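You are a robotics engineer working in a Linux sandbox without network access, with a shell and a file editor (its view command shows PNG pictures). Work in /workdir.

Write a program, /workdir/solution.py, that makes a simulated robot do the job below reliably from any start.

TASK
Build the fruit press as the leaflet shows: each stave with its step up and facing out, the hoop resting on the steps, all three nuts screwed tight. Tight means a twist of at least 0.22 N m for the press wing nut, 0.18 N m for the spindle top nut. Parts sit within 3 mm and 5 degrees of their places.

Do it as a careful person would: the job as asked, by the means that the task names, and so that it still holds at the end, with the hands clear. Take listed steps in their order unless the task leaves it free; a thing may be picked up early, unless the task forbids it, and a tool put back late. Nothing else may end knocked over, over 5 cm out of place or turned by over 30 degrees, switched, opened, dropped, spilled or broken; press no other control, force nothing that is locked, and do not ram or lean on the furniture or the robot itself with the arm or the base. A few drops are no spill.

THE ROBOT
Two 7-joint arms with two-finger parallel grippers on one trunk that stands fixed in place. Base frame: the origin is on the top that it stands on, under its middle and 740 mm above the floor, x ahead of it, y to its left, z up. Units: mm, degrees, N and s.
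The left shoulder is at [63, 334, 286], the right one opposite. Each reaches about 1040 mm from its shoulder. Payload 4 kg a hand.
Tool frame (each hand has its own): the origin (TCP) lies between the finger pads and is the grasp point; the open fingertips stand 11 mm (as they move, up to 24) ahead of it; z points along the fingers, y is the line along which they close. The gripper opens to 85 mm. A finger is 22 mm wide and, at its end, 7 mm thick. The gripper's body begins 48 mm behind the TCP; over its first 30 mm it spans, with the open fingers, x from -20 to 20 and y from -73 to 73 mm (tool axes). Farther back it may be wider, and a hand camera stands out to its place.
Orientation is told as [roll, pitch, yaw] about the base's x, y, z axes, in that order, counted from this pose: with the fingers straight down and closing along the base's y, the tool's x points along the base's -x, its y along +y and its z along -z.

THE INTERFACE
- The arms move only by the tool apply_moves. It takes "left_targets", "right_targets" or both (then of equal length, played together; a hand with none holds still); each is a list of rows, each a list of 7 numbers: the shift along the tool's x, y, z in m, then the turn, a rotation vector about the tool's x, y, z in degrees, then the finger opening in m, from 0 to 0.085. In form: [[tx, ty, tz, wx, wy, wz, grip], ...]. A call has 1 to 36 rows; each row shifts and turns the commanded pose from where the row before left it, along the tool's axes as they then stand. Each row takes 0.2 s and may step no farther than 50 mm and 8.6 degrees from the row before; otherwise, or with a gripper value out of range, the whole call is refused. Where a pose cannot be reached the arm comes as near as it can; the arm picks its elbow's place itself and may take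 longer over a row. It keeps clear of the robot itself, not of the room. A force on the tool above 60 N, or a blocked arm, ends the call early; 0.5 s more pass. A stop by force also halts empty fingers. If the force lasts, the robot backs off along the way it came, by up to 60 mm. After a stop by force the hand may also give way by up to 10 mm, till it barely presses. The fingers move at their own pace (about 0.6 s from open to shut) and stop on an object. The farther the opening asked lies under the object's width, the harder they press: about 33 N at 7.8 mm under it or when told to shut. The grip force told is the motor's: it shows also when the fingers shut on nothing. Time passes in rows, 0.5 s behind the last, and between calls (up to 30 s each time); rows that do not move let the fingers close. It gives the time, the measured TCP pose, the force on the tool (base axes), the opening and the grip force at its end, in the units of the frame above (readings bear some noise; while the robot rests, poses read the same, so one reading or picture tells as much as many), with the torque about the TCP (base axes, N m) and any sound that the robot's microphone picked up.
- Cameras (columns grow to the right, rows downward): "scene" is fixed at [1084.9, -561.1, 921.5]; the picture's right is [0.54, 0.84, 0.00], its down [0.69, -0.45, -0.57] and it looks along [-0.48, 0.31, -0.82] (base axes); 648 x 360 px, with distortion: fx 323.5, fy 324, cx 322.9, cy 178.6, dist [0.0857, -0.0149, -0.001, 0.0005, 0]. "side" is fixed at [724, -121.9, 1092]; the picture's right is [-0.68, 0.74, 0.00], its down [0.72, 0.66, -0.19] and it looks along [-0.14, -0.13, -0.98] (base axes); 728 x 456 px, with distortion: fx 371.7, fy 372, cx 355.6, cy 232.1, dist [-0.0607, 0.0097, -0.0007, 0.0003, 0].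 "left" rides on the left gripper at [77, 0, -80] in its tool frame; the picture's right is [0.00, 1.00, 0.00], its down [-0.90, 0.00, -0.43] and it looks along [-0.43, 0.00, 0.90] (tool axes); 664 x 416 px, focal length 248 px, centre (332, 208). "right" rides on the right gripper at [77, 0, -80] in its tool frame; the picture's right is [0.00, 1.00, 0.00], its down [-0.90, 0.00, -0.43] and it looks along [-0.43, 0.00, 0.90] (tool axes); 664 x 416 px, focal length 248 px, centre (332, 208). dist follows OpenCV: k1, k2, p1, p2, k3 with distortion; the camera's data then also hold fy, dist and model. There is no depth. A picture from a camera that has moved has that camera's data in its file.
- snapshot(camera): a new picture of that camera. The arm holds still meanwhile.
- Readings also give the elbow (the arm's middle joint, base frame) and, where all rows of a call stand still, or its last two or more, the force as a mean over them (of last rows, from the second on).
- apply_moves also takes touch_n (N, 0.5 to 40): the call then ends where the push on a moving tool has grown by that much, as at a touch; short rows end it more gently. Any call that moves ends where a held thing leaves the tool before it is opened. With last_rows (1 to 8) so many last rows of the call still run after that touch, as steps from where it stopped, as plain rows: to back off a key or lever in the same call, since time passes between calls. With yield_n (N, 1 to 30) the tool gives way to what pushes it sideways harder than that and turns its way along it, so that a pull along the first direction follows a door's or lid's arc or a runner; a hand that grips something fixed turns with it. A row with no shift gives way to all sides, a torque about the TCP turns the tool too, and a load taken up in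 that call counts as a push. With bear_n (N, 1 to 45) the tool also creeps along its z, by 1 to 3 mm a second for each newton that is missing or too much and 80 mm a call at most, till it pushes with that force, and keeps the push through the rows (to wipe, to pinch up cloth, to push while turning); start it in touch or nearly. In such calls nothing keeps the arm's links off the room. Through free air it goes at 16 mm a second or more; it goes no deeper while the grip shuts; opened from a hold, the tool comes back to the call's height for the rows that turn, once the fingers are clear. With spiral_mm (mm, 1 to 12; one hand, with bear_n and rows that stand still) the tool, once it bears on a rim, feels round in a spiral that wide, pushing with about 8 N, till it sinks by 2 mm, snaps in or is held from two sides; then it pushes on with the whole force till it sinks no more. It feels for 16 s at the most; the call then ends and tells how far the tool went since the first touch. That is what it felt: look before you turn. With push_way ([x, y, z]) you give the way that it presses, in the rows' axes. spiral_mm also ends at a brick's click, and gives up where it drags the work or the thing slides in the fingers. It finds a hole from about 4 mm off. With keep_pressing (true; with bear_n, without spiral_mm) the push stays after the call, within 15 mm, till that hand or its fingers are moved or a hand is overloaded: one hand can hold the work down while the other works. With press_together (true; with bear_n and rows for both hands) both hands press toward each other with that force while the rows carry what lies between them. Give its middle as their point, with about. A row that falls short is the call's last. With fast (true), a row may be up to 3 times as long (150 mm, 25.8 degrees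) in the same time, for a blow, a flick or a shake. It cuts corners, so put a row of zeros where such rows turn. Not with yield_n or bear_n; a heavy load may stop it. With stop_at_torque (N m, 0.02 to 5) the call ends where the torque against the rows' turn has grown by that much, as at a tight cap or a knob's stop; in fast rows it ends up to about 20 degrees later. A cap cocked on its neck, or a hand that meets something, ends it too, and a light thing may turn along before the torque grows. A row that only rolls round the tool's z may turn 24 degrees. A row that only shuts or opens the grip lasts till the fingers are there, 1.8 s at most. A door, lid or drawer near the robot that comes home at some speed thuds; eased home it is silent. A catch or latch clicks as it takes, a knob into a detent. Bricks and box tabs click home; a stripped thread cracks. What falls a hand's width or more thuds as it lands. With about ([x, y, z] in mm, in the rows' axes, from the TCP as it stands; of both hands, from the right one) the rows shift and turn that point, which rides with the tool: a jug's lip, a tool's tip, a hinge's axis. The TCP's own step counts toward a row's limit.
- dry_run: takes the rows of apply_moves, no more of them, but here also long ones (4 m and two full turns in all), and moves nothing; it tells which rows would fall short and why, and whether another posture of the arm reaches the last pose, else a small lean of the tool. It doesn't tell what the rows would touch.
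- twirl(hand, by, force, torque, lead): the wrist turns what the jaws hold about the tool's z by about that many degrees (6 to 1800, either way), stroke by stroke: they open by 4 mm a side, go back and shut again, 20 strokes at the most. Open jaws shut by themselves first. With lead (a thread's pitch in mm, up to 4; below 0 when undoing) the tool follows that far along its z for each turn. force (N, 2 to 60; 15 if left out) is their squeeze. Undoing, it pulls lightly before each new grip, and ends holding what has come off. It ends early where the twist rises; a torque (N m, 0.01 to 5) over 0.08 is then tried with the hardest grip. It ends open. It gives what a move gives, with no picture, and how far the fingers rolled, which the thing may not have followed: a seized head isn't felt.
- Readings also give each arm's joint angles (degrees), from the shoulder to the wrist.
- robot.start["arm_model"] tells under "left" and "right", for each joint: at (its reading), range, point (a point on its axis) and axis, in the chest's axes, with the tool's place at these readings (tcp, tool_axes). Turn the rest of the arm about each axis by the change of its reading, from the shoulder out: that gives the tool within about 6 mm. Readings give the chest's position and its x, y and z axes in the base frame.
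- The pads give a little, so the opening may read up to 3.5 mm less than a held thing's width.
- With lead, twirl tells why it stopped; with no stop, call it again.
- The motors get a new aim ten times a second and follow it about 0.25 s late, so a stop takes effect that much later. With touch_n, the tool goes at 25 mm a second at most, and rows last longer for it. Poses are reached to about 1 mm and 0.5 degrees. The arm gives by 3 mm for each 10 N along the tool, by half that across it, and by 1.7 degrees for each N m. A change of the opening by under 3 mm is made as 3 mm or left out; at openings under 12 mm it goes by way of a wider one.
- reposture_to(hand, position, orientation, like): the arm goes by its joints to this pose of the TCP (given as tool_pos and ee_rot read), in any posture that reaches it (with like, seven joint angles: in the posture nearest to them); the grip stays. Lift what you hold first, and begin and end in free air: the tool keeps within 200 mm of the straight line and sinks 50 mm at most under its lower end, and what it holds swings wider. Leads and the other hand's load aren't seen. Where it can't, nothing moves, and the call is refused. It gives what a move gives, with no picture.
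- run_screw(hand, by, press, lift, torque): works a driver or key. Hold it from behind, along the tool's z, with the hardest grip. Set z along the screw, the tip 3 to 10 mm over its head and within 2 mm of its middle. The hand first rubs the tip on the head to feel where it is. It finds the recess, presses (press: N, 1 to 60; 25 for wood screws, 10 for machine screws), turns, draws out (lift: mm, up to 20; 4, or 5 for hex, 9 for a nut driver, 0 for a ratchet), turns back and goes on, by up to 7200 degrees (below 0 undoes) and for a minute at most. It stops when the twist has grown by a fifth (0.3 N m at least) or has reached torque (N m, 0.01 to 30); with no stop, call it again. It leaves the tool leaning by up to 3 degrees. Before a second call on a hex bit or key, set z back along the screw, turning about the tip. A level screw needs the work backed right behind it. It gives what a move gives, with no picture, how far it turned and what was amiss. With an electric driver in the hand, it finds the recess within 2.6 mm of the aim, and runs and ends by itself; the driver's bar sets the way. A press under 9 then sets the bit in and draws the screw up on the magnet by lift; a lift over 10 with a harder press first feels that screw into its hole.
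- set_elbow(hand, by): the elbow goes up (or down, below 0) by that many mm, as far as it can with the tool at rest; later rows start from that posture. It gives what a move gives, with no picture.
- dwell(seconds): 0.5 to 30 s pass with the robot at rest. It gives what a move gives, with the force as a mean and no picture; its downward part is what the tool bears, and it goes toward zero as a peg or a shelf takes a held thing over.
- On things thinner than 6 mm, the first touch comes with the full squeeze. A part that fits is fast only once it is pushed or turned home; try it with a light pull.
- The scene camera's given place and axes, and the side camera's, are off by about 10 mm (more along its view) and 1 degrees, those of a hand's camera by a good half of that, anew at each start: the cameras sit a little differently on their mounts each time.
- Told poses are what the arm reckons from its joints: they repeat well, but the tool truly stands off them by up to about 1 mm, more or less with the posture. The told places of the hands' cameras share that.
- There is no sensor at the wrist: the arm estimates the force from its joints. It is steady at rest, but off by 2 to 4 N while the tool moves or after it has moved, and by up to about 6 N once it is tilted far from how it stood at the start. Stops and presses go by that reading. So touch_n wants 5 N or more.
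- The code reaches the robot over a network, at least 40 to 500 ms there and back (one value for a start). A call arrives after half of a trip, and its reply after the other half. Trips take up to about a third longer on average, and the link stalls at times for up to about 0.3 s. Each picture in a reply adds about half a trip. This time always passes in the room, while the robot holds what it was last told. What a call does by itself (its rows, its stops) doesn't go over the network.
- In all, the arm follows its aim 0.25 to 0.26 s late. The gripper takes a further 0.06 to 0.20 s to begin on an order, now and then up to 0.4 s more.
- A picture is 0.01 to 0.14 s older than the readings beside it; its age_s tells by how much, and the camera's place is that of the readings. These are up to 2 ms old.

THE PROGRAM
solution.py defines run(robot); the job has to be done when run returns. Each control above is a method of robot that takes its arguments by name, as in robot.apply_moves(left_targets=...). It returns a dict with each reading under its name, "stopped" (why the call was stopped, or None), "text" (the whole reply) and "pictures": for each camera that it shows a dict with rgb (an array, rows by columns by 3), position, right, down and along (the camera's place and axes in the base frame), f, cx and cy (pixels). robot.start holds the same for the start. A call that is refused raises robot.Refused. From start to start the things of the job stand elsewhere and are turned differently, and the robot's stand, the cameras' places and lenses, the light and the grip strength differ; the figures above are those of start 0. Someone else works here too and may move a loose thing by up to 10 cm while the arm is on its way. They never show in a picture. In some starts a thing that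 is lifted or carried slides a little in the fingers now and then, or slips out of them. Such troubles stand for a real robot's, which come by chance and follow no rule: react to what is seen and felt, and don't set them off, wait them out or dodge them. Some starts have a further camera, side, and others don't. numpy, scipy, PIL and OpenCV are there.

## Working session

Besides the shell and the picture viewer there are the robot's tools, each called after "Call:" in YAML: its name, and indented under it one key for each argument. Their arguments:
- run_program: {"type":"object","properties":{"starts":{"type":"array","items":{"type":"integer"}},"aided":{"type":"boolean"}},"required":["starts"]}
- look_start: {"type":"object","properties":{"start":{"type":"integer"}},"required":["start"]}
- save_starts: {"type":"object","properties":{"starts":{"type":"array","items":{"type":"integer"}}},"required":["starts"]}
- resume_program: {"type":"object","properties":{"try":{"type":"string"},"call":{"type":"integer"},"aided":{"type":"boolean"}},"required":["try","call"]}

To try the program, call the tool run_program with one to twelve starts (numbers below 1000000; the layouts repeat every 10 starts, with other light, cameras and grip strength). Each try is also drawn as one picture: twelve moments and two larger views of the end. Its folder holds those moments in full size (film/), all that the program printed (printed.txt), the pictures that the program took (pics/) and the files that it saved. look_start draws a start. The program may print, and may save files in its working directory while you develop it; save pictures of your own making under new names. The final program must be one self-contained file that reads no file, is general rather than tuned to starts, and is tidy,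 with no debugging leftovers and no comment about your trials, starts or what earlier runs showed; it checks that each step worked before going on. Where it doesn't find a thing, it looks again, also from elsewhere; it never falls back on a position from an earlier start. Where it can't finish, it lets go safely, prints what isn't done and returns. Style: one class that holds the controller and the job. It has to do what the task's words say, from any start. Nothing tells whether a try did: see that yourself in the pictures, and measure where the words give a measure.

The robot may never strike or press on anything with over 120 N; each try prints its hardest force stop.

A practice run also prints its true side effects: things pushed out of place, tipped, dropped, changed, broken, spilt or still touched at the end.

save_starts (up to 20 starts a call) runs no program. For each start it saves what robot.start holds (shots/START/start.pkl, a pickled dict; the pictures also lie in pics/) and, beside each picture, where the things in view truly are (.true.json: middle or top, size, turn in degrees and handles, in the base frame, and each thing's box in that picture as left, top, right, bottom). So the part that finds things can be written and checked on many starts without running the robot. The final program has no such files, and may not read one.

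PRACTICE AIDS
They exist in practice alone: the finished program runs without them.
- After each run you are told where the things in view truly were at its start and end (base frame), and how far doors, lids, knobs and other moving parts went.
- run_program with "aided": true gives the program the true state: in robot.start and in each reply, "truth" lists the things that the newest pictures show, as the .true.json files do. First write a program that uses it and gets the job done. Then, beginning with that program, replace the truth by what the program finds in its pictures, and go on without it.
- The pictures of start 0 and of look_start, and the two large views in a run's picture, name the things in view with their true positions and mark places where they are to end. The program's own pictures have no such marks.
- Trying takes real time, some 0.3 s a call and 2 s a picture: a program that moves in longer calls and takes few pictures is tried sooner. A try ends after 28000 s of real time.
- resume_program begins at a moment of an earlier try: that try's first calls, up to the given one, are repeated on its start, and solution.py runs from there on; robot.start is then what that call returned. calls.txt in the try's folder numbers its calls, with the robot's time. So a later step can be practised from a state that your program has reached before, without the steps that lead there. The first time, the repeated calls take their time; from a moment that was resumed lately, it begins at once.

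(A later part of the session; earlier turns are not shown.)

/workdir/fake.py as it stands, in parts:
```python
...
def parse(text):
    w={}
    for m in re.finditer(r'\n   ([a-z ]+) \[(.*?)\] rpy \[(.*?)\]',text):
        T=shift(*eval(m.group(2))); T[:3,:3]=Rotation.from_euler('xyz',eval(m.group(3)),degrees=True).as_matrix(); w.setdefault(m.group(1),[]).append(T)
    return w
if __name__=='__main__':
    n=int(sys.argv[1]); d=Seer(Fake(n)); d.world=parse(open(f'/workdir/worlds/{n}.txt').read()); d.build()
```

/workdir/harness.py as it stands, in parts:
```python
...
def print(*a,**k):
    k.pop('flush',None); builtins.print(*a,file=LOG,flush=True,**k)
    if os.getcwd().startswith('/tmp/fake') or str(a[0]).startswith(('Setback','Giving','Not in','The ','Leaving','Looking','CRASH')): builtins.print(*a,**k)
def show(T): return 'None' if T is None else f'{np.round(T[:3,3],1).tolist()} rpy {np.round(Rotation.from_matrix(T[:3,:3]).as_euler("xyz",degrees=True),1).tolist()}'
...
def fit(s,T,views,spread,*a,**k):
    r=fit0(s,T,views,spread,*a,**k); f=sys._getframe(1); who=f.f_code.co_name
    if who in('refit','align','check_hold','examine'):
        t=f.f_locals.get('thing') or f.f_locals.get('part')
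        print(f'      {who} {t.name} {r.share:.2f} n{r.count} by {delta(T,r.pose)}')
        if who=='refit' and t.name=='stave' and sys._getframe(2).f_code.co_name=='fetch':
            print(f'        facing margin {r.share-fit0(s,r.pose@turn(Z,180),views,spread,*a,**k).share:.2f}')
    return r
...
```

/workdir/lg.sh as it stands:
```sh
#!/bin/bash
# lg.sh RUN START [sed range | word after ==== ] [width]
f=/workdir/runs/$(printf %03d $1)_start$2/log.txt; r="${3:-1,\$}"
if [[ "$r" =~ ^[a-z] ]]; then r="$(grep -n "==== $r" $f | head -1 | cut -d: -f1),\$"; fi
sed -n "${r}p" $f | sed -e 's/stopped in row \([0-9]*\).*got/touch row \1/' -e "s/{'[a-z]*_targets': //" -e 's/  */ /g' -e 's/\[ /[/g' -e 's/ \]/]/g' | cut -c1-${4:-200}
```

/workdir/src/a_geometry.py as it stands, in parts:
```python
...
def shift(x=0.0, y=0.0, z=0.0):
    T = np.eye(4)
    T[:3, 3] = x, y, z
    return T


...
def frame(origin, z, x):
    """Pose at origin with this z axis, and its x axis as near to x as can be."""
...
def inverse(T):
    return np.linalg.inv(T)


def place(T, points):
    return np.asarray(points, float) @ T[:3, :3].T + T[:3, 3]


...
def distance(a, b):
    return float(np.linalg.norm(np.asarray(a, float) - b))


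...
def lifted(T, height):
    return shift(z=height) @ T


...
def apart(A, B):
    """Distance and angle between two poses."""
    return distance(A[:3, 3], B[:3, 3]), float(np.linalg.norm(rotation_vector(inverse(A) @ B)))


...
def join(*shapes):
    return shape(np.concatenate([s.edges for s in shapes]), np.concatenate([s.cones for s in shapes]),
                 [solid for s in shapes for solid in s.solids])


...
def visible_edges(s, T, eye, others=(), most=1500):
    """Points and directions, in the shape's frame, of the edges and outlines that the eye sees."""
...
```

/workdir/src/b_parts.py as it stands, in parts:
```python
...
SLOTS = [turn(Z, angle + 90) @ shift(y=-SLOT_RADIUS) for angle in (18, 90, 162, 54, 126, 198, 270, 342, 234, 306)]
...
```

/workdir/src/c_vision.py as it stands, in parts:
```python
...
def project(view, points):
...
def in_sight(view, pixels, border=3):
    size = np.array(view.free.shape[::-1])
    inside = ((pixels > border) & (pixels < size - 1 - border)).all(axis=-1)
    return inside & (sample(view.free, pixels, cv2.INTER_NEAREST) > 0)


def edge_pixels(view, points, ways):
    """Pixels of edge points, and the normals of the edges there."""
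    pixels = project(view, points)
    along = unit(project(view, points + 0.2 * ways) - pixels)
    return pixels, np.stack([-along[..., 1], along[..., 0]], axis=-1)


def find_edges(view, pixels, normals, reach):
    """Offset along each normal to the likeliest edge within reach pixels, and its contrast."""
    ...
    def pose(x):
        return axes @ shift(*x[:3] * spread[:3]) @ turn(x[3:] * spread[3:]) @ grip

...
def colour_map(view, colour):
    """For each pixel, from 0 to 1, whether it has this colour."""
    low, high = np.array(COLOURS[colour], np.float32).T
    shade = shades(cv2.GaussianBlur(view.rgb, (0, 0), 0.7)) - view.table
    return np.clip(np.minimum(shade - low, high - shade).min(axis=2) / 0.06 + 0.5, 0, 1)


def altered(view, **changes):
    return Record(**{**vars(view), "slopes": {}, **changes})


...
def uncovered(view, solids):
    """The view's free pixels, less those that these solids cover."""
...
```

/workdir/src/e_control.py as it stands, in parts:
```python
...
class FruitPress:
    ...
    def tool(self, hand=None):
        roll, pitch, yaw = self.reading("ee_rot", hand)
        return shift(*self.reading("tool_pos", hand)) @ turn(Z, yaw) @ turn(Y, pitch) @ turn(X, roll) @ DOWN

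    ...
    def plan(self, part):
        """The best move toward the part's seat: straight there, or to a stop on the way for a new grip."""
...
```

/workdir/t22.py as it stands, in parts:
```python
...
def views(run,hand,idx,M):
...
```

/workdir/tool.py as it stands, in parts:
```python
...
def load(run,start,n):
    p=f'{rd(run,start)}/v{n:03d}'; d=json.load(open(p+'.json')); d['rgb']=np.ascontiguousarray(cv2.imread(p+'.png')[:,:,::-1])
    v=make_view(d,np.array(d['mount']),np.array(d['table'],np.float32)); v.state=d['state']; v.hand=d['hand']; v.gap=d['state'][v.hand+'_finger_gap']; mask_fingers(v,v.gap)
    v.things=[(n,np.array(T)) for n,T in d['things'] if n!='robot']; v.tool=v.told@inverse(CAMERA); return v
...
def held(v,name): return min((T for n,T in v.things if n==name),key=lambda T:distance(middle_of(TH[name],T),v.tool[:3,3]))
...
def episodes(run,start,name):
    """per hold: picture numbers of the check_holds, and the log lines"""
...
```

View /workdir/runs/021_start41/film.png

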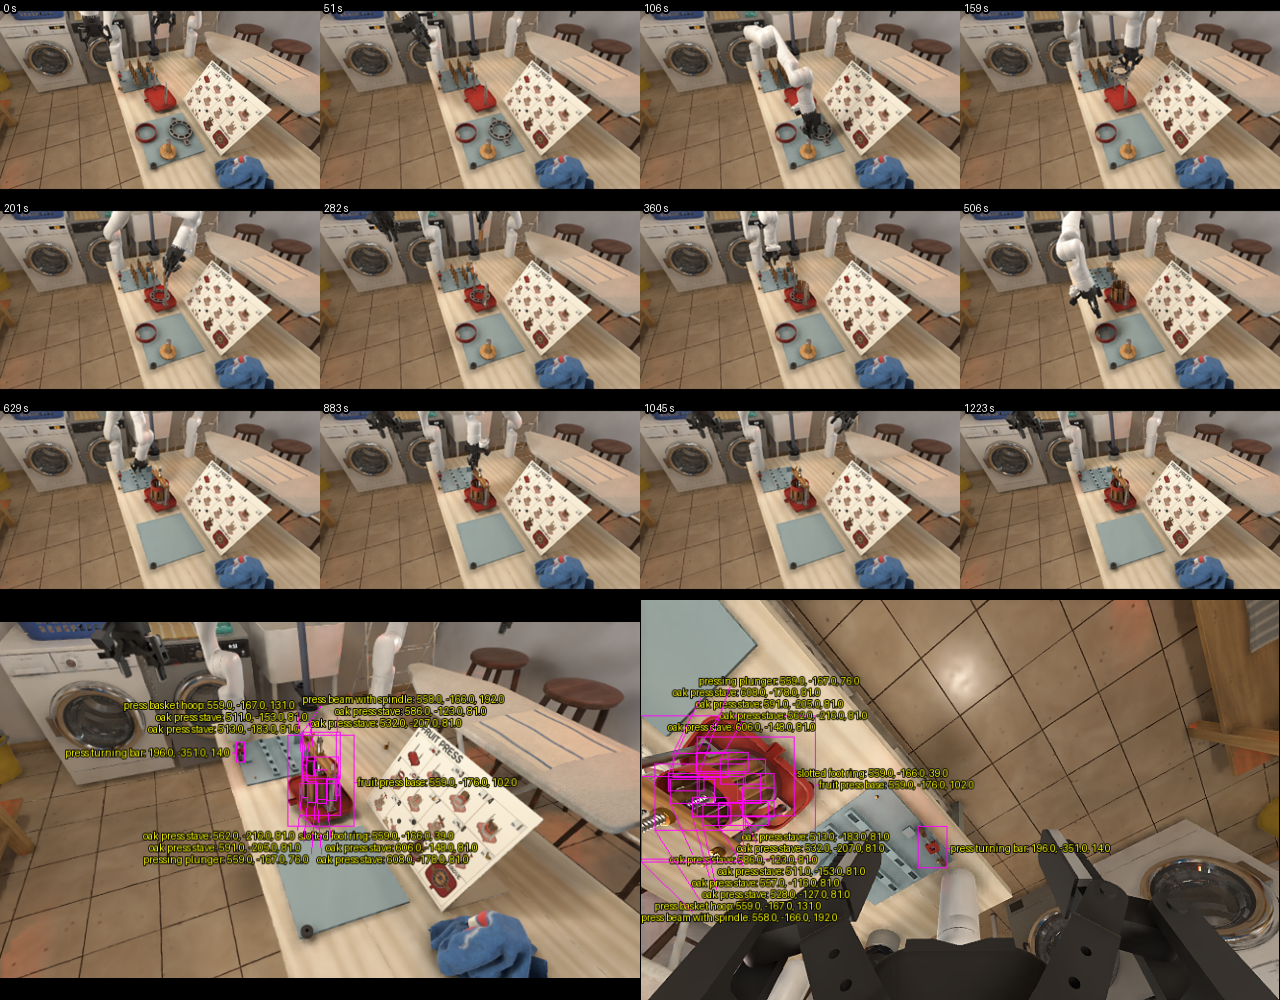

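```bash
cd /workdir && ./lg.sh 21 41 wing 200 | grep -v "refit\|snap\|check_hold\|set_fingers\|run_down\|align" | cut -c1-200 | tail -n +150 | grep -v "^ \(ring\|hoop\|plunger\|beam\|base\|rack\|mat \|leaflet\)" | head -75; grep -A14 WORLD runs/021_start41/log.txt | head -15
```

```text
 match wing nut near [9, -485, 22] 27t 0.09 n111 [19.1, -492.1, 33.3] rpy [84.6, -0.8, -124.8] 0.3s
 match wing nut near [907, -531, 22] 27t 0.11 n457 [901.8, -537.9, 34.7] rpy [89.4, -4.3, 139.8] 0.3s
 match bar near [193, -352, 10] 108t 0.69 n1226 [195.9, -351.4, 6.0] rpy [1.0, -1.4, 170.5] 2.0s
 match top nut near [976, -361, 10] 19t 0.56 n330 [976.6, -362.0, 3.0] rpy [-18.1, -20.8, 3.3] 0.5s
WORLD 
 wing nut [477.4, -168.8, 186.0] rpy [0.0, 0.0, 93.9] 
 wing nut None 
 bar [196.1, -351.3, 8.0] rpy [0.0, -0.0, 170.5] 
 top nut [976.6, -362.0, 3.7] rpy [27.3, 0.0, -129.3]
#507 t1131.9 l change_to.travel 28 at [387.8 564.2 399.5] [0. -0.2 -145.] F [-0.6 -2.1 -1.8] Tz -0.03 gap 85.1 0.0 J [-56 14 -28 75 7 93 -6]
#508 t1134.0 l change_to.swing_to at [387. 564.5 400.2] [0.2 -0.1 -145.1] F [1.6 -0.4 0.4] Tz 0.03 gap 85.1 0.0 J [-35 12 1 76 0 92 1]
#509 t1138.5 r peek.travel 15 at [857.4 -524.6 86.3] [7.5 23.2 -177.6] F [-1.2 1.6 -1.9] Tz -0.06 gap 85.1 0.2 J [-14 68 -3 37 5 51 12]
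#511 t1141.5 r peek.travel 7 at [851.8 -535.6 77.8] [-37.2 15.6 138.6] F [-1.1 -0.4 -0.2] Tz 0.08 gap 85.1 0.2 J [-32 72 -21 41 -18 48 3]
 examine wing nut 0.11 n281 by [-0.1, 1.4, -1.5] [0.1, 0.3, -7.4]
 match wing nut near [908, -530, 35] 27t 0.11 n283 [910.9, -535.8, 31.6] rpy [93.8, 1.1, -84.3] 0.3s
 match wing nut near [908, -530, 35] 954t 0.13 n267 [904.7, -522.0, 44.7] rpy [-166.6, -52.0, -106.4] 3.5s
 match wing nut near [820, -459, 10] 27t 0.18 n191 [806.5, -445.8, 10.5] rpy [90.2, -2.3, 59.3] 0.3s
 match wing nut near [820, -459, 10] 954t 0.28 n171 [814.4, -463.3, -1.4] rpy [-10.7, -44.7, -76.4] 4.8s
#513 t1152.7 r peek.travel 6 at [771.3 -463.3 69.9] [-6.8 15.3 177.8] F [-1.6 -2.4 -2.1] Tz 0.06 gap 85.1 0.1 J [-19 61 -11 54 0 52 14]
#515 t1155.1 r peek.travel 7 at [776.3 -445.8 72.4] [28.8 -3.2 -139.8] F [0.5 1.5 -1.5] Tz -0.05 gap 85.1 0.0 J [3 59 5 62 28 46 23]
 examine wing nut 0.06 n331 by [0.3, 0.0, 0.9] [2.1, -0.4, -2.2]
 match wing nut near [815, -456, 13] 27t 0.14 n327 [828.7, -443.0, 12.2] rpy [86.7, -6.6, -55.3] 0.7s
 match wing nut near [815, -456, 13] 954t 0.24 n293 [820.4, -436.2, 22.0] rpy [138.7, -52.9, -41.0] 8.0s
 match wing nut near [745, -564, 40] 27t 0.13 n208 [740.2, -565.0, 35.3] rpy [3.4, -5.2, 118.9] 0.7s
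 match wing nut near [745, -564, 40] 954t 0.14 n115 [734.5, -564.1, 35.5] rpy [24.0, -22.1, 38.1] 6.1s
EXAMINED wing nut False None
EXAMINED wing nut False None
#517 t1170.2 r peek.travel 19 at [53.4 -526.4 79.4] [-21.8 29.8 -67.4] F [-0.1 -1.2 -0.7] Tz -0.03 gap 85.1 0.2 J [-79 38 -24 129 36 57 143]
#519 t1172.7 r peek.travel 8 at [5.1 -553.8 66.1] [-36.4 36.2 -132.] F [-2.1 -0.7 0.8] Tz -0.12 gap 85.1 0.1 J [-99 51 -10 104 15 75 139]
 examine wing nut 0.14 n313 by [-0.7, -0.4, -0.5] [-0.4, 0.4, -1.6]
 match wing nut near [11, -486, 34] 27t 0.08 n303 [4.4, -497.2, 30.5] rpy [-2.4, -0.2, -0.1] 0.3s
 match wing nut near [11, -486, 34] 954t 0.09 n279 [1.6, -499.8, 32.9] rpy [-100.9, -39.8, 8.7] 4.4s
EXAMINED wing nut False None
Setback with the wing nut: it is nowhere to be seen.
#521 t1178.6 r overview.travel 3 at [5.1 -553.5 150.] [-36.3 36.2 -132.] F [-2.2 -1.7 -0.4] Tz -0.29 gap 85.1 0.0 J [-100 41 -12 104 13 86 141]
#522 t1180.3 r overview.travel 3 at [5.2 -553.2 250.1] [-36.1 36. -131.9] F [-3.7 -0.6 -0.4] Tz -0.28 gap 85.1 0.0 J [-101 31 -12 99 11 100 144]
Setback with the wing nut: found no clear way for the hand.
#523 t1184.0 r overview.travel 1 at [5.2 -553.3 250.4] [-36.4 36.2 -132.] F [-3.5 -0.5 0.1] Tz -0.45 gap 85.1 0.0 J [-101 31 -12 98 11 101 144]
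#524 t1185.5 r overview.travel 1 at [5.2 -553.3 250.4] [-36.4 36.2 -132.] F [-3.4 -0.4 0.3] Tz -0.42 gap 85.1 0.1 J [-101 31 -12 98 11 101 144]
Setback with the wing nut: found no clear way for the hand.
#525 t1189.4 r overview.travel 1 at [5.2 -553.3 250.4] [-36.4 36.2 -132.] F [-3.3 -0.8 0.1] Tz -0.41 gap 85.1 0.0 J [-101 31 -12 98 11 101 144]
#526 t1190.7 r overview.travel 1 at [5.2 -553.3 250.4] [-36.4 36.2 -132.] F [-3.2 -0.5 0.1] Tz -0.41 gap 85.1 0.0 J [-101 31 -12 98 11 101 144]
Setback with the wing nut: found no clear way for the hand.
#527 t1194.6 r overview.travel 1 at [5.2 -553.3 250.4] [-36.4 36.2 -132.] F [-3.6 -0.6 0.2] Tz -0.43 gap 85.1 0.0 J [-101 31 -12 98 11 101 144]
#528 t1196.0 r overview.travel 1 at [5.2 -553.3 250.4] [-36.4 36.2 -132.] F [-3.4 -0.7 0.1] Tz -0.4 gap 85.1 0.1 J [-101 31 -12 98 11 101 144]
Setback with the wing nut: found no clear way for the hand.
#529 t1200.0 r overview.travel 1 at [5.2 -553.3 250.4] [-36.4 36.2 -132.] F [-3.4 -0.7 0.] Tz -0.43 gap 85.1 0.1 J [-101 31 -12 98 11 101 144]
#530 t1201.2 r overview.travel 1 at [5.2 -553.3 250.4] [-36.4 36.2 -132.] F [-3.3 -0.6 0.] Tz -0.38 gap 85.1 0.1 J [-101 31 -12 98 11 101 144]
Setback with the wing nut: found no clear way for the hand.
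#531 t1205.1 r overview.travel 1 at [5.2 -553.3 250.4] [-36.4 36.2 -132.] F [-3.3 -0.8 0.2] Tz -0.41 gap 85.1 0.1 J [-101 31 -12 98 11 101 144]
#532 t1206.4 r overview.travel 1 at [5.2 -553.3 250.4] [-36.4 36.2 -132.] F [-3.2 -0.7 0.2] Tz -0.4 gap 85.1 0.0 J [-101 31 -12 98 11 101 144]
Setback with the wing nut: found no clear way for the hand.
#533 t1210.2 r overview.travel 1 at [5.2 -553.3 250.4] [-36.4 36.2 -132.] F [-3.5 -0.8 0.1] Tz -0.44 gap 85.1 0.0 J [-101 31 -12 98 11 101 144]
#534 t1211.5 r overview.travel 1 at [5.2 -553.3 250.4] [-36.4 36.2 -132.] F [-3.5 -0.7 0.1] Tz -0.46 gap 85.1 0.2 J [-101 31 -12 98 11 101 144]
Setback with the wing nut: found no clear way for the hand.
#535 t1215.3 r overview.travel 1 at [5.2 -553.3 250.4] [-36.4 36.2 -132.] F [-3.5 -0.7 0.2] Tz -0.43 gap 85.1 0.0 J [-101 31 -12 98 11 101 144]
#536 t1216.6 r overview.travel 1 at [5.2 -553.3 250.4] [-36.4 36.2 -132.] F [-3.2 -0.8 0.] Tz -0.4 gap 85.1 0.1 J [-101 31 -12 98 11 101 144]
Setback with the wing nut: found no clear way for the hand.
Giving up: the wing nut would not go in.
#537 t1223.2 r clear_away.travel 14 at [387.1 -565.1 398.7] [0.2 0.2 145.] F [-0.8 0.4 0.6] Tz -0.07 gap 85.1 0.1 J [-45 13 -12 76 3 92 -2]
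Not in place: wing nut, bar, top nut.
==== end 1223.2 real 1949 cpu 268
WORLD 
   base [560.3, -165.1, 0.0] rpy [0.0, 0.0, 2.9] 
   rack [265.7, -224.2, 0.0] rpy [0.0, 0.0, -0.1] 
   mat [845.0, -230.1, 0.0] rpy [0.0, 0.0, -2.1] 
   leaflet [835.7, -30.7, 0.0] rpy [0.0, 0.0, -2.4] 
   ring [839.3, -156.2, 4.9] rpy [-0.0, -0.0, -2.1] 
   hoop [791.8, -335.0, 8.0] rpy [0.0, -0.0, -0.0] 
   plunger [932.9, -270.6, 8.0] rpy [0.0, -0.0, -0.0] 
   beam [265.9, -117.2, 53.6] rpy [0.0, 0.0, -0.1] 
   wing nut [205.1, -235.5, 16.8] rpy [89.3, 4.1, -168.7] 
   wing nut [351.7, -391.7, 8.6] rpy [87.9, 16.6, -148.6] 
   bar [197.4, -351.7, 5.2] rpy [0.0, 0.0, 171.3] 
   top nut [980.5, -361.1, 3.3] rpy [-10.4, -22.2, 1.9]
==== ring: call 24, t57.1, real 174 s, cpu 38 s, 200 MB
#25 t89.9 r peek.travel 11 at [ 778.5 -132.7  168. ] [ -4.3  26.5 148.4] F [ 0.2  0.5 -0.9] Tz -0.03 gap 85.1 0.1 J [ 15  55 -20  53  42  60 -72]
```

```bash
cd /workdir && export OMP_NUM_THREADS=1 && cat > /tmp/a.py <<'E'
import sys; sys.path.insert(0,'/workdir')
from fake import *
for n in range(10):
    w=parse(open(f'/workdir/worlds/{n}.txt').read()); R=w['rack'][0]; M=w['mat'][0]; B=w['base'][0]
    builtins.print(n,'base',show(B),'| rack',show(inverse(B)@R),'| mat',show(inverse(B)@M))
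    for k,F in (('wing nut',R),('bar',R),('top nut',M),('ring',M),('hoop',M),('plunger',M)):
        builtins.print('     ',k,*[show(inverse(F)@T)+(f' ped {np.hypot(T[0,3]-60,T[1,3]+330):.0f}' if k=='wing nut' else '') for T in w[k]],sep='  ') if k in('wing nut','bar','top nut') else None
E
python /tmp/a.py; ./lg.sh 21 45 1,9999 220 | grep -n "==== wing" 
```

```text
0 base [557.4, -174.4, 0.0] rpy [0.0, 0.0, 4.8] | rack [-295.8, -25.5, 0.0] rpy [0.0, 0.0, -4.8] | mat [278.7, -84.3, 0.0] rpy [0.0, 0.0, -1.9]
       wing nut  [209.8, -131.9, 8.8] rpy [90.0, 0.0, -138.2] ped 415  [-85.2, -149.5, 12.1] rpy [110.4, -1.9, -37.2] ped 127
       bar  [0.4, -109.7, 18.0] rpy [0.0, 0.0, 0.2]
       top nut  [118.6, -126.5, 9.1] rpy [2.9, 7.4, -2.7]
1 base [559.0, -165.6, 0.0] rpy [0.0, 0.0, 2.8] | rack [-296.9, -44.6, 0.0] rpy [0.0, 0.0, -2.9] | mat [280.9, -78.6, 0.0] rpy [0.0, 0.0, -4.9]
       wing nut  [-59.8, -11.2, 16.8] rpy [90.0, 2.9, -167.2] ped 173  [85.7, -167.2, 8.7] rpy [90.7, 16.7, -149.5] ped 297
       bar  [-67.7, -127.0, 8.0] rpy [0.0, 0.0, 171.5]
       top nut  [139.8, -122.8, 3.6] rpy [26.6, 0.0, -91.0]
2 base [565.2, -189.5, 0.0] rpy [0.0, 0.0, -5.2] | rack [-300.0, -43.0, 0.0] rpy [0.0, 0.0, 7.2] | mat [283.3, -9.4, 0.0] rpy [0.0, 0.0, 2.7]
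       wing nut  [-121.6, -65.2, 13.4] rpy [90.0, 0.0, -52.0] ped 100  [136.9, -133.3, 16.8] rpy [90.0, 0.0, -107.4] ped 344
       bar  [-8.1, -143.0, 5.3] rpy [3.3, -0.8, 33.6]
       top nut  [118.9, -120.4, 13.4] rpy [90.0, 0.0, 22.5]
3 base [555.6, -159.2, 0.0] rpy [0.0, 0.0, -0.5] | rack [-288.4, -66.2, 0.0] rpy [0.0, 0.0, -4.5] | mat [272.1, -8.1, 0.0] rpy [0.0, 0.0, 0.0]
       wing nut  [110.5, -110.3, 8.0] rpy [0.0, 0.0, 0.8] ped 307  [-140.9, -2.4, 8.0] rpy [0.0, 0.0, 73.0] ped 134
       bar  [0.1, -110.6, 18.0] rpy [0.0, 0.0, 0.0]
       top nut  [125.9, 24.4, 8.9] rpy [2.7, 5.5, 0.6]
4 base [550.8, -168.9, 0.0] rpy [0.0, 0.0, 0.0] | rack [-282.6, -56.7, 0.0] rpy [0.0, 0.0, 1.5] | mat [297.0, -54.4, 0.0] rpy [0.0, 0.0, 2.0]
       wing nut  [144.2, -76.7, 9.5] rpy [94.2, -5.6, 3.1] ped 356  [111.3, 96.9, 17.1] rpy [93.1, 15.0, 86.5] ped 377
       bar  [-23.8, -121.3, 9.4] rpy [6.5, -5.2, 77.0]
       top nut  [128.7, 70.3, 2.4] rpy [7.4, -15.9, -3.0]
5 base [550.7, -169.0, 0.0] rpy [0.0, 0.0, 0.0] | rack [-280.0, -53.2, 0.0] rpy [0.0, 0.0, -0.9] | mat [285.1, -60.6, 0.0] rpy [0.0, 0.0, 0.1]
       wing nut  [-132.2, -119.7, 16.8] rpy [90.0, -16.0, 81.2] ped 77  [-141.2, -32.0, 8.8] rpy [90.0, 17.0, 150.9] ped 104
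       bar  [53.4, -172.8, 13.8] rpy [90.0, 0.0, 158.7]
       top nut  [99.8, -147.6, 2.4] rpy [8.3, -15.5, -1.3]
6 base [368.5, 131.3, 0.0] rpy [0.0, 0.0, 42.0] | rack [-304.5, -56.8, 0.0] rpy [0.0, 0.0, -0.6] | mat [292.9, -52.3, 0.0] rpy [0.0, 0.0, -0.6]
       wing nut  [105.6, -11.6, 16.8] rpy [86.2, 2.1, -177.9] ped 345  [147.1, 140.1, 8.7] rpy [90.5, -17.9, -85.3] ped 440
       bar  [128.4, -156.2, 13.8] rpy [90.0, 0.0, 0.7]
       top nut  [42.2, -17.5, 8.0] rpy [0.0, 0.0, -41.4]
7 base [552.4, -182.7, 0.0] rpy [0.0, 0.0, -9.7] | rack [-275.5, -74.6, 0.0] rpy [0.0, 0.0, 9.0] | mat [291.4, -16.9, 0.0] rpy [0.0, 0.0, 8.5]
       wing nut  [-138.3, -46.2, 8.8] rpy [88.2, 2.9, -76.2] ped 103  [31.3, -152.4, 8.6] rpy [86.6, 18.0, -54.4] ped 240
       bar  [0.1, -110.3, 18.0] rpy [0.0, 0.0, 0.0]
       top nut  [22.6, -98.4, 10.4] rpy [-5.6, -17.0, 2.0]
8 base [550.5, -167.8, 0.0] rpy [0.0, 0.0, 0.0] | rack [-285.2, -55.9, 0.0] rpy [0.0, 0.0, -0.1] | mat [285.9, -60.2, 0.0] rpy [0.0, 0.0, 0.1]
       wing nut  [194.8, -135.2, 8.8] rpy [90.0, -0.0, -105.9] ped 401  [126.8, 82.5, 16.8] rpy [87.5, -3.0, 23.2] ped 382
       bar  [-25.8, -122.0, 10.8] rpy [-15.0, -10.2, 55.5]
       top nut  [42.1, -134.3, 2.9] rpy [0.4, -21.0, -0.2]
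9 base [367.0, 129.9, 0.0] rpy [0.0, 0.0, 44.1] | rack [-293.3, -61.4, 0.0] rpy [0.0, 0.0, 1.4] | mat [285.6, -59.4, 0.0] rpy [0.0, 0.0, 0.9]
       wing nut  [-39.2, -56.8, 17.4] rpy [93.1, -0.7, 15.4] ped 209  [109.7, -110.2, 8.0] rpy [0.0, 0.0, 0.1] ped 363
       bar  [-1.2, -138.3, 8.7] rpy [2.8, 0.3, 10.9]
       top nut  [253.3, 168.4, 32.7] rpy [170.3, 17.0, -45.5]
597:==== wing nut: call 281, t644.2, real 993 s, cpu 98 s, 200 MB
```

```bash
cd /workdir && export OMP_NUM_THREADS=1 && cp -r src src_old4 && cat > t25.py <<'E'
"""stave hold checks on logged pictures: share of the unslid and of rival poses"""
from tool import *
def wshare(s,T,views,others=(),power=1):
    H=[];W=[]
    for view in views:
        p,w=visible_edges(s,T,view.pose[:3,3],others); P=place(T,p); w=w@T[:3,:3].T
        px,n=edge_pixels(view,P,w); L=np.linalg.norm(project(view,P+w)-px,axis=1); ok=in_sight(view,px)
        o,c=find_edges(view,px[ok],n[ok],1.5); H.append(c**2/(c**2+9)*np.exp(-(o/.8)**2)); W.append(L[ok]**power)
    H,W=np.concatenate(H),np.concatenate(W); return (H@W)/W.sum() if len(W) else 0
if __name__=='__main__':
  s=TH['stave'].shape
  for start in map(int,sys.argv[1:]):
    for e in episodes(21,start,'stave'):
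        txt=''.join(e.lines)
        if 'slid?' not in txt: continue
        print(start,e.plan[:110]); 
        v0=load(21,start,e.views[0]); H=inverse(v0.tool)@held(v0,'stave')
        print('   ',[l.split('grip')[0].split()[3] for l in e.lines if 'PRESSED' in l],[l.split('grip')[1].strip() for l in e.lines if 'PRESSED' in l][-1:])
        for n in e.views[:4]:
            v=load(21,start,n); tool=v.tool; T=tool@H
            level=np.cross(Z,tool[:3,1]); axes=frame(tool[:3,3],np.cross(level,tool[:3,1]),level); spread=(0.5,0.4,2,0.7,2.5,0.7)
            out=[]
            for dz in (0,4,8,12,16):
                r=fit(s,lifted(T,-dz),[v],spread,(5,3,2,1.5),(),axes)
                out.append(f'{(T-r.pose)[2,3]:5.1f}: {r.share:.2f} {wshare(s,r.pose,[v]):.2f} {wshare(s,r.pose,[v],power=2):.2f}')
            print('   ',n,' | '.join(out))
E
python t25.py 41 43 44 45 47 48 49
```

```text
41 PLAN stave right final True score 1.1 w12 grip [0.0, 0.0, 90.5] rpy [0.0, 0.0, 0.0] tilt 0->0 to [593.2, -204.
    ['15.8', '-1.1'] ['[0.3, 0.5, -4.7] rpy [0.6, -0.1, 0.2]']
    70   1.0: 0.71 0.63 0.56 |   1.4: 0.72 0.61 0.54 |   6.0: 0.68 0.50 0.38 |  11.6: 0.61 0.42 0.28 |  16.8: 0.54 0.39 0.26
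    71  -0.6: 0.67 0.60 0.54 |   4.3: 0.68 0.62 0.57 |   4.9: 0.67 0.62 0.57 |  11.9: 0.56 0.46 0.37 |  15.8: 0.53 0.42 0.33
    72  -0.6: 0.44 0.42 0.39 |   4.3: 0.51 0.51 0.50 |   6.9: 0.45 0.41 0.37 |  11.7: 0.41 0.36 0.31 |  15.8: 0.37 0.30 0.24
    73  -0.3: 0.41 0.40 0.38 |   4.2: 0.49 0.50 0.50 |   6.3: 0.43 0.41 0.38 |  11.9: 0.34 0.32 0.28 |  15.5: 0.28 0.25 0.22
43 PLAN stave right final True score 0.1 w12 grip [5.6, 0.0, 88.9] rpy [0.0, -32.0, 180.0] tilt 32->32 to [602.5,
    ['-0.7'] ['[-0.3, 0.4, -0.5] rpy [-0.2, 0.3, -0.0]']
    16   0.3: 0.32 0.33 0.36 |   3.4: 0.28 0.27 0.27 |   6.9: 0.23 0.21 0.20 |  12.1: 0.18 0.20 0.22 |  16.5: 0.16 0.19 0.21
    17   0.7: 0.63 0.62 0.57 |   3.5: 0.59 0.59 0.53 |   7.4: 0.47 0.48 0.44 |  12.1: 0.40 0.42 0.41 |  16.6: 0.40 0.44 0.43
    18   0.7: 0.64 0.61 0.57 |   3.5: 0.56 0.55 0.50 |   7.6: 0.47 0.46 0.41 |  11.8: 0.44 0.46 0.45 |  16.8: 0.37 0.40 0.39
43 PLAN stave right final True score 1.5 w12 grip [0.7, 0.0, 82.4] rpy [0.0, -16.0, 180.0] tilt 16->16 to [555.8,
    ['-0.3'] ['[0.6, 0.0, 0.1] rpy [-0.3, 0.2, 0.0]']
    21   0.1: 0.39 0.38 0.36 |   3.4: 0.37 0.34 0.29 |   7.8: 0.37 0.33 0.27 |  11.3: 0.38 0.35 0.30 |  15.3: 0.37 0.34 0.30
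    22   0.8: 0.53 0.49 0.43 |   2.7: 0.50 0.45 0.37 |   7.9: 0.40 0.34 0.27 |  11.9: 0.36 0.31 0.25 |  15.5: 0.40 0.37 0.31
    23   0.7: 0.49 0.47 0.41 |   3.0: 0.50 0.44 0.37 |   8.9: 0.39 0.37 0.32 |  12.2: 0.41 0.37 0.32 |  15.1: 0.44 0.39 0.33
43 PLAN stave right final True score 1.4 w12 grip [-4.3, 0.0, 81.9] rpy [0.0, 8.0, 180.0] tilt 8->8 to [603.5, -1
    ['3.9'] ['[0.6, -0.1, -11.4] rpy [0.3, 6.6, 0.4]']
    59   1.1: 0.53 0.40 0.31 |   3.5: 0.53 0.37 0.26 |   8.6: 0.57 0.35 0.22 |  12.0: 0.60 0.40 0.28 |  16.3: 0.46 0.37 0.28
    60   0.9: 0.61 0.55 0.50 |   3.5: 0.56 0.46 0.38 |   8.2: 0.63 0.52 0.44 |  12.3: 0.63 0.48 0.39 |  16.5: 0.51 0.40 0.33
    61   1.0: 0.51 0.51 0.50 |   1.5: 0.51 0.50 0.51 |   7.5: 0.47 0.42 0.39 |  12.1: 0.46 0.40 0.36 |  16.7: 0.46 0.39 0.34
43 PLAN stave right final True score 1.7 w12 grip [0.0, 0.0, 90.5] rpy [0.0, 0.0, 180.0] tilt 0->0 to [525.4, -19
    ['0.5'] ['[0.5, -0.1, -3.1] rpy [-0.7, -1.1, -0.5]']
    64   0.4: 0.53 0.44 0.38 |   5.3: 0.55 0.38 0.24 |   8.0: 0.56 0.38 0.24 |  11.1: 0.58 0.40 0.26 |  16.8: 0.44 0.33 0.23
    65   0.4: 0.57 0.46 0.36 |   3.0: 0.60 0.50 0.41 |   7.2: 0.51 0.38 0.28 |  10.9: 0.50 0.38 0.28 |  16.4: 0.48 0.39 0.30
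    66   0.4: 0.33 0.28 0.24 |   2.8: 0.36 0.32 0.28 |   8.0: 0.27 0.23 0.18 |  12.1: 0.26 0.21 0.16 |  15.8: 0.27 0.21 0.15
45 PLAN stave right final True score 0.3 w12 grip [5.6, 0.0, 88.9] rpy [0.0, -32.0, 180.0] tilt 32->32 to [597.3,
    ['-0.6'] ['[1.4, -0.2, 1.7] rpy [-0.1, -0.1, -0.2]']
    16  -0.2: 0.43 0.42 0.40 |   4.9: 0.37 0.35 0.31 |   7.8: 0.31 0.29 0.25 |  11.8: 0.29 0.29 0.27 |  15.9: 0.25 0.24 0.22
    17   0.1: 0.65 0.63 0.60 |   3.5: 0.45 0.47 0.46 |   8.6: 0.38 0.39 0.38 |  11.7: 0.34 0.37 0.37 |  14.9: 0.32 0.36 0.37
    18   0.3: 0.64 0.64 0.61 |   3.4: 0.49 0.51 0.48 |   7.6: 0.55 0.58 0.55 |  10.1: 0.51 0.54 0.53 |  15.9: 0.41 0.45 0.44
45 PLAN stave right final True score 1.4 w12 grip [-4.3, 0.0, 81.9] rpy [0.0, 8.0, 180.0] tilt 8->8 to [598.3, -1
    ['15.8', '16.3', '-0.7'] ['[0.6, -0.2, -5.7] rpy [-0.6, 1.3, -0.3]']
    51   1.2: 0.66 0.53 0.45 |   1.8: 0.66 0.55 0.47 |   8.9: 0.68 0.51 0.40 |  11.8: 0.70 0.52 0.42 |  17.0: 0.54 0.47 0.39
    52   0.5: 0.60 0.42 0.33 |   4.2: 0.66 0.57 0.51 |   6.0: 0.57 0.49 0.44 |  11.2: 0.56 0.48 0.41 |  14.6: 0.54 0.43 0.36
    53   0.5: 0.43 0.33 0.25 |   4.2: 0.51 0.46 0.41 |   7.1: 0.50 0.43 0.39 |  11.9: 0.48 0.40 0.35 |  14.8: 0.45 0.38 0.33
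    54   0.5: 0.40 0.35 0.31 |   4.1: 0.49 0.48 0.47 |   5.7: 0.46 0.42 0.38 |  11.1: 0.44 0.40 0.38 |  15.8: 0.41 0.37 0.34
45 PLAN stave right final True score 0.9 w12 grip [0.0, 0.0, 90.5] rpy [0.0, 0.0, 0.0] tilt 0->0 to [580.6, -209.
    ['-0.6'] ['[0.3, 0.5, -4.3] rpy [0.4, -0.1, 0.1]']
    63   0.9: 0.63 0.50 0.41 |   1.4: 0.63 0.50 0.41 |   7.1: 0.58 0.40 0.26 |  11.3: 0.58 0.40 0.25 |  16.9: 0.49 0.36 0.25
    64   0.1: 0.63 0.55 0.48 |   3.8: 0.70 0.61 0.54 |   4.3: 0.69 0.61 0.54 |  11.0: 0.54 0.41 0.30 |  15.8: 0.46 0.37 0.30
    65  -0.4: 0.44 0.40 0.36 |   3.7: 0.50 0.49 0.48 |   4.2: 0.49 0.49 0.48 |  11.2: 0.34 0.29 0.23 |  15.5: 0.34 0.29 0.24
47 PLAN stave right final True score 1.5 w12 grip [-4.3, 0.0, 81.9] rpy [0.0, 8.0, 180.0] tilt 8->8 to [597.5, -2
    ['16.9', '16.4', '16.3', '16.9', '-0.9'] ['[0.1, -0.6, -1.5] rpy [0.3, 0.9, -0.3]']
    56   0.1: 0.73 0.59 0.49 |   3.0: 0.72 0.53 0.42 |   6.8: 0.70 0.54 0.44 |  12.5: 0.62 0.49 0.40 |  16.4: 0.65 0.50 0.38
    57   0.0: 0.79 0.69 0.62 |   3.6: 0.65 0.52 0.42 |   7.3: 0.68 0.55 0.45 |  10.4: 0.66 0.51 0.42 |  15.1: 0.62 0.48 0.38
    58   0.2: 0.45 0.49 0.52 |   2.8: 0.40 0.41 0.40 |   7.0: 0.39 0.39 0.38 |  10.2: 0.36 0.35 0.34 |  15.7: 0.34 0.31 0.29
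    59   0.2: 0.65 0.58 0.53 |   1.4: 0.63 0.57 0.53 |   6.8: 0.57 0.46 0.39 |  10.3: 0.52 0.42 0.35 |  15.6: 0.48 0.36 0.28
48 PLAN stave right final True score 0.2 w12 grip [5.6, 0.0, 88.9] rpy [0.0, -32.0, 180.0] tilt 32->32 to [597.7,
    ['-0.8'] ['[-3.6, -0.5, -2.7] rpy [0.0, 0.5, 0.2]']
    19   0.2: 0.48 0.48 0.48 |   3.6: 0.36 0.39 0.38 |   7.6: 0.36 0.38 0.37 |  12.2: 0.33 0.36 0.37 |  16.6: 0.38 0.41 0.41
    20   0.6: 0.49 0.55 0.52 |   4.0: 0.66 0.66 0.62 |   8.1: 0.47 0.51 0.49 |  12.6: 0.46 0.50 0.49 |  15.4: 0.47 0.50 0.50
    21   0.3: 0.52 0.57 0.55 |   4.0: 0.65 0.66 0.63 |   8.0: 0.48 0.52 0.51 |  12.8: 0.55 0.59 0.57 |  15.7: 0.46 0.49 0.50
48 PLAN stave right final True score 0.5 w12 grip [-1.5, 0.0, 90.4] rpy [0.0, -8.0, 0.0] tilt 8->8 to [501.7, -15
    ['-0.5'] ['[-0.2, 0.3, -5.4] rpy [0.4, 0.2, -0.2]']
    29   0.3: 0.60 0.57 0.53 |   3.5: 0.56 0.51 0.45 |   7.9: 0.49 0.42 0.35 |  11.8: 0.49 0.41 0.34 |  15.4: 0.45 0.38 0.29
    30   0.7: 0.64 0.54 0.45 |   3.7: 0.72 0.66 0.61 |   6.6: 0.68 0.57 0.47 |  11.3: 0.59 0.49 0.39 |  15.5: 0.55 0.48 0.39
    31   0.9: 0.60 0.51 0.42 |   3.8: 0.73 0.68 0.64 |   7.0: 0.65 0.56 0.47 |  12.1: 0.56 0.48 0.39 |  15.7: 0.58 0.49 0.39
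49 PLAN stave left final True score 2.9 w12 grip [0.0, 0.0, 90.5] rpy [0.0, 0.0, 180.0] tilt 0->0 to [374.3, 80.9
    ['14.8', '15.6', '16.1', '15.3', '15.6', '15.4', '15.9', '15.9', '15.6', '15.5', '15.9', '15.6', '16.2', '16.0', '16.0', '16.4', '0.5'] ['[1.8, -0.4, 0.3] rpy [-0.8, -11.1, -0.3]']
    72   1.8: 0.54 0.51 0.49 |   2.1: 0.56 0.53 0.51 |   6.5: 0.50 0.40 0.32 |  10.9: 0.37 0.28 0.21 |  15.3: 0.39 0.30 0.23
    73   1.6: 0.64 0.57 0.53 |   2.0: 0.64 0.59 0.55 |   6.0: 0.49 0.39 0.30 |  11.9: 0.44 0.36 0.28 |  14.8: 0.44 0.35 0.27
    74   1.7: 0.39 0.40 0.42 |   2.0: 0.39 0.40 0.43 |   7.8: 0.28 0.23 0.20 |  11.5: 0.27 0.22 0.18 |  15.0: 0.26 0.20 0.17
    75   1.7: 0.39 0.39 0.41 |   1.8: 0.38 0.38 0.39 |   7.8: 0.27 0.23 0.20 |  11.3: 0.27 0.22 0.19 |  15.3: 0.24 0.17 0.13
49 PLAN stave left final False score -15.6 w24 grip [0.0, 22.7, 71.0] rpy [0.0, -60.0, -90.0] tilt 35->60 to [466
    [] []
    101   2.3: 0.65 0.65 0.65 |   2.3: 0.65 0.65 0.65 |   3.0: 0.53 0.54 0.54 |   5.3: 0.38 0.38 0.38 |   7.9: 0.32 0.32 0.32
    102   0.1: 0.44 0.45 0.46 |   1.8: 0.38 0.39 0.39 |   6.3: 0.30 0.30 0.31 |  11.7: 0.26 0.26 0.27 |  15.3: 0.23 0.23 0.24
49 PLAN stave left final False score -17.4 w24 grip [0.0, -22.7, 71.0] rpy [0.0, -60.0, 90.0] tilt 30->60 to [466
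    [] []
    108   2.3: 0.55 0.55 0.55 |   3.4: 0.65 0.65 0.64 |   3.4: 0.65 0.65 0.64 |   7.5: 0.29 0.29 0.29 |  14.6: 0.25 0.25 0.25
    109  -0.4: 0.34 0.35 0.35 |   1.7: 0.29 0.29 0.30 |   7.9: 0.21 0.21 0.21 |  11.4: 0.18 0.18 0.19 |  15.4: 0.17 0.19 0.19
```

```bash
cd /workdir && export OMP_NUM_THREADS=1 && cat > t26.py <<'E'
"""after-release checks: share of the part, true cases"""
from t25 import *
import collections
out=collections.defaultdict(list)
for start in range(40,50):
    L=open(rd(21,start)+'/log.txt').read().split('\n')
    for i,l in enumerate(L):
        if l.startswith('LOWERED') and 'True' in l:
            name=l.split()[1]; k=[j for j in range(i,i+8) if 'snap' in L[j]][0]; n=int(L[k].split('v')[-1]); v=load(21,start,n)
            j=min((j for j,(m,T) in enumerate(v.things) if m==name),key=lambda j:distance(v.things[j][1][:2,3],v.tool[:2,3])); T=v.things[j][1]
            others=[(TH[m].shape,P) for q,(m,P) in enumerate(v.things) if q!=j]; s=TH[name].shape
            r=fit(s,T,[v],(1,1,1,1,1,0),(5,3,2,1.5),others)
            cm=colour_map(v,TH[name].colour); free=np.zeros_like(v.free); sil=1-uncovered(altered(v,free=np.ones_like(v.free)),[place(r.pose,x) for x in s.solids]); sil=cv2.erode(sil,np.ones((7,7)))*v.free
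            out[name].append((r.share,wshare(s,r.pose,[v],others),wshare(s,r.pose,[v],others,2),cm[sil>0].mean(),start,n))
for k,a in out.items():
    a=np.array(a); np.set_printoptions(precision=2); print(k,len(a),'median',np.median(a[:,:4],axis=0)); print(a[np.argsort(a[:,2])[:5 if k=='stave' else 2]]); print(a[np.argsort(a[:,3])[:3 if k=='stave' else 1]])
E
python t26.py
```

```text
ring 9 median [0.78 0.75 0.72 0.06]
[[ 0.67  0.67  0.66  0.06 49.   27.  ]
 [ 0.77  0.74  0.69  0.08 44.   14.  ]]
[[ 0.78  0.75  0.72  0.03 47.   19.  ]]
stave 90 median [0.63 0.58 0.54 0.91]
[[ 0.45  0.29  0.24  0.01 43.   62.  ]
 [ 0.38  0.35  0.33  0.88 40.   39.  ]
 [ 0.38  0.37  0.37  0.95 43.   42.  ]
 [ 0.42  0.39  0.37  0.93 43.   36.  ]
 [ 0.52  0.43  0.38  0.92 43.   72.  ]]
[[ 0.45  0.29  0.24  0.01 43.   62.  ]
 [ 0.69  0.65  0.6   0.31 47.   29.  ]
 [ 0.74  0.67  0.62  0.36 48.   32.  ]]
hoop 8 median [0.71 0.72 0.73 0.66]
[[ 0.67  0.68  0.69  0.65 47.   80.  ]
 [ 0.69  0.7   0.7   0.68 44.   71.  ]]
[[ 0.71  0.73  0.73  0.56 48.   74.  ]]
plunger 8 median [0.47 0.47 0.46 0.36]
[[ 0.35  0.34  0.33  0.41 43.   91.  ]
 [ 0.41  0.4   0.39  0.37 44.   83.  ]]
[[ 0.56  0.55  0.54  0.26 42.   87.  ]]
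beam 8 median [0.63 0.64 0.64 0.68]
[[ 0.6   0.6   0.6   0.65 43.   96.  ]
 [ 0.6   0.6   0.61  0.55 44.   88.  ]]
[[  0.64   0.64   0.64   0.37  48.   151.  ]]
bar 6 median [0.54 0.53 0.53 0.47]
[[  0.44   0.41   0.39   0.49  40.   135.  ]
 [  0.43   0.41   0.4    0.43  43.   144.  ]]
[[  0.43   0.41   0.4    0.43  43.   144.  ]]
```

```bash
cd /workdir && export OMP_NUM_THREADS=1 && cat > t27.py <<'E'
"""shares of phantom staves at empty slots, and of true ones, in pictures over the press"""
from t25 import *
tr,fa=[],[]
s=TH['stave'].shape
for start in (40,43,44,48,49):
    L=open(rd(21,start)+'/log.txt').read().split('\n')
    for i,l in enumerate(L):
        if l.startswith('LOWERED stave') and 'True' in l:
            k=[j for j in range(i,i+8) if 'snap' in L[j]][0]; n=int(L[k].split('v')[-1]); v=load(21,start,n)
            if start==43 and n>=62: continue
            B=dict(v.things)['base']
            for T in B@shift(z=30)@np.array(SLOTS):
                js=[j for j,(m,P) in enumerate(v.things) if m=='stave' and distance(P[:3,3],T[:3,3])<6]
                others=[(TH[m].shape,P) for q,(m,P) in enumerate(v.things) if q not in js]
                r=fit(s,T,[v],(3,3,2,5,5,5),others=others)
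                if r.count>40 and distance(r.pose[:3,3],T[:3,3])<9: (tr if js else fa).append((r.share,wshare(s,r.pose,[v],others),wshare(s,r.pose,[v],others,2),max(apart(T,r.pose))))
np.set_printoptions(precision=2)
for a in (tr,fa): print(len(a)); print(np.percentile(a,[1,5,25,50,75,95,99,100],axis=0))
E
python t27.py
```

```text
243
[[ 0.33  0.28  0.27  0.4 ]
 [ 0.38  0.35  0.32  0.57]
 [ 0.51  0.46  0.42  1.04]
 [ 0.58  0.52  0.49  1.48]
 [ 0.65  0.59  0.56  2.25]
 [ 0.76  0.74  0.73  7.64]
 [ 0.81  0.83  0.84 10.42]
 [ 0.84  0.85  0.87 11.67]]
216
[[ 0.09  0.07  0.05  0.63]
 [ 0.1   0.08  0.06  0.97]
 [ 0.12  0.1   0.09  1.68]
 [ 0.16  0.14  0.12  2.59]
 [ 0.23  0.18  0.17  3.86]
 [ 0.34  0.3   0.28  7.01]
 [ 0.48  0.44  0.41  9.81]
 [ 0.56  0.53  0.5  11.09]]
```

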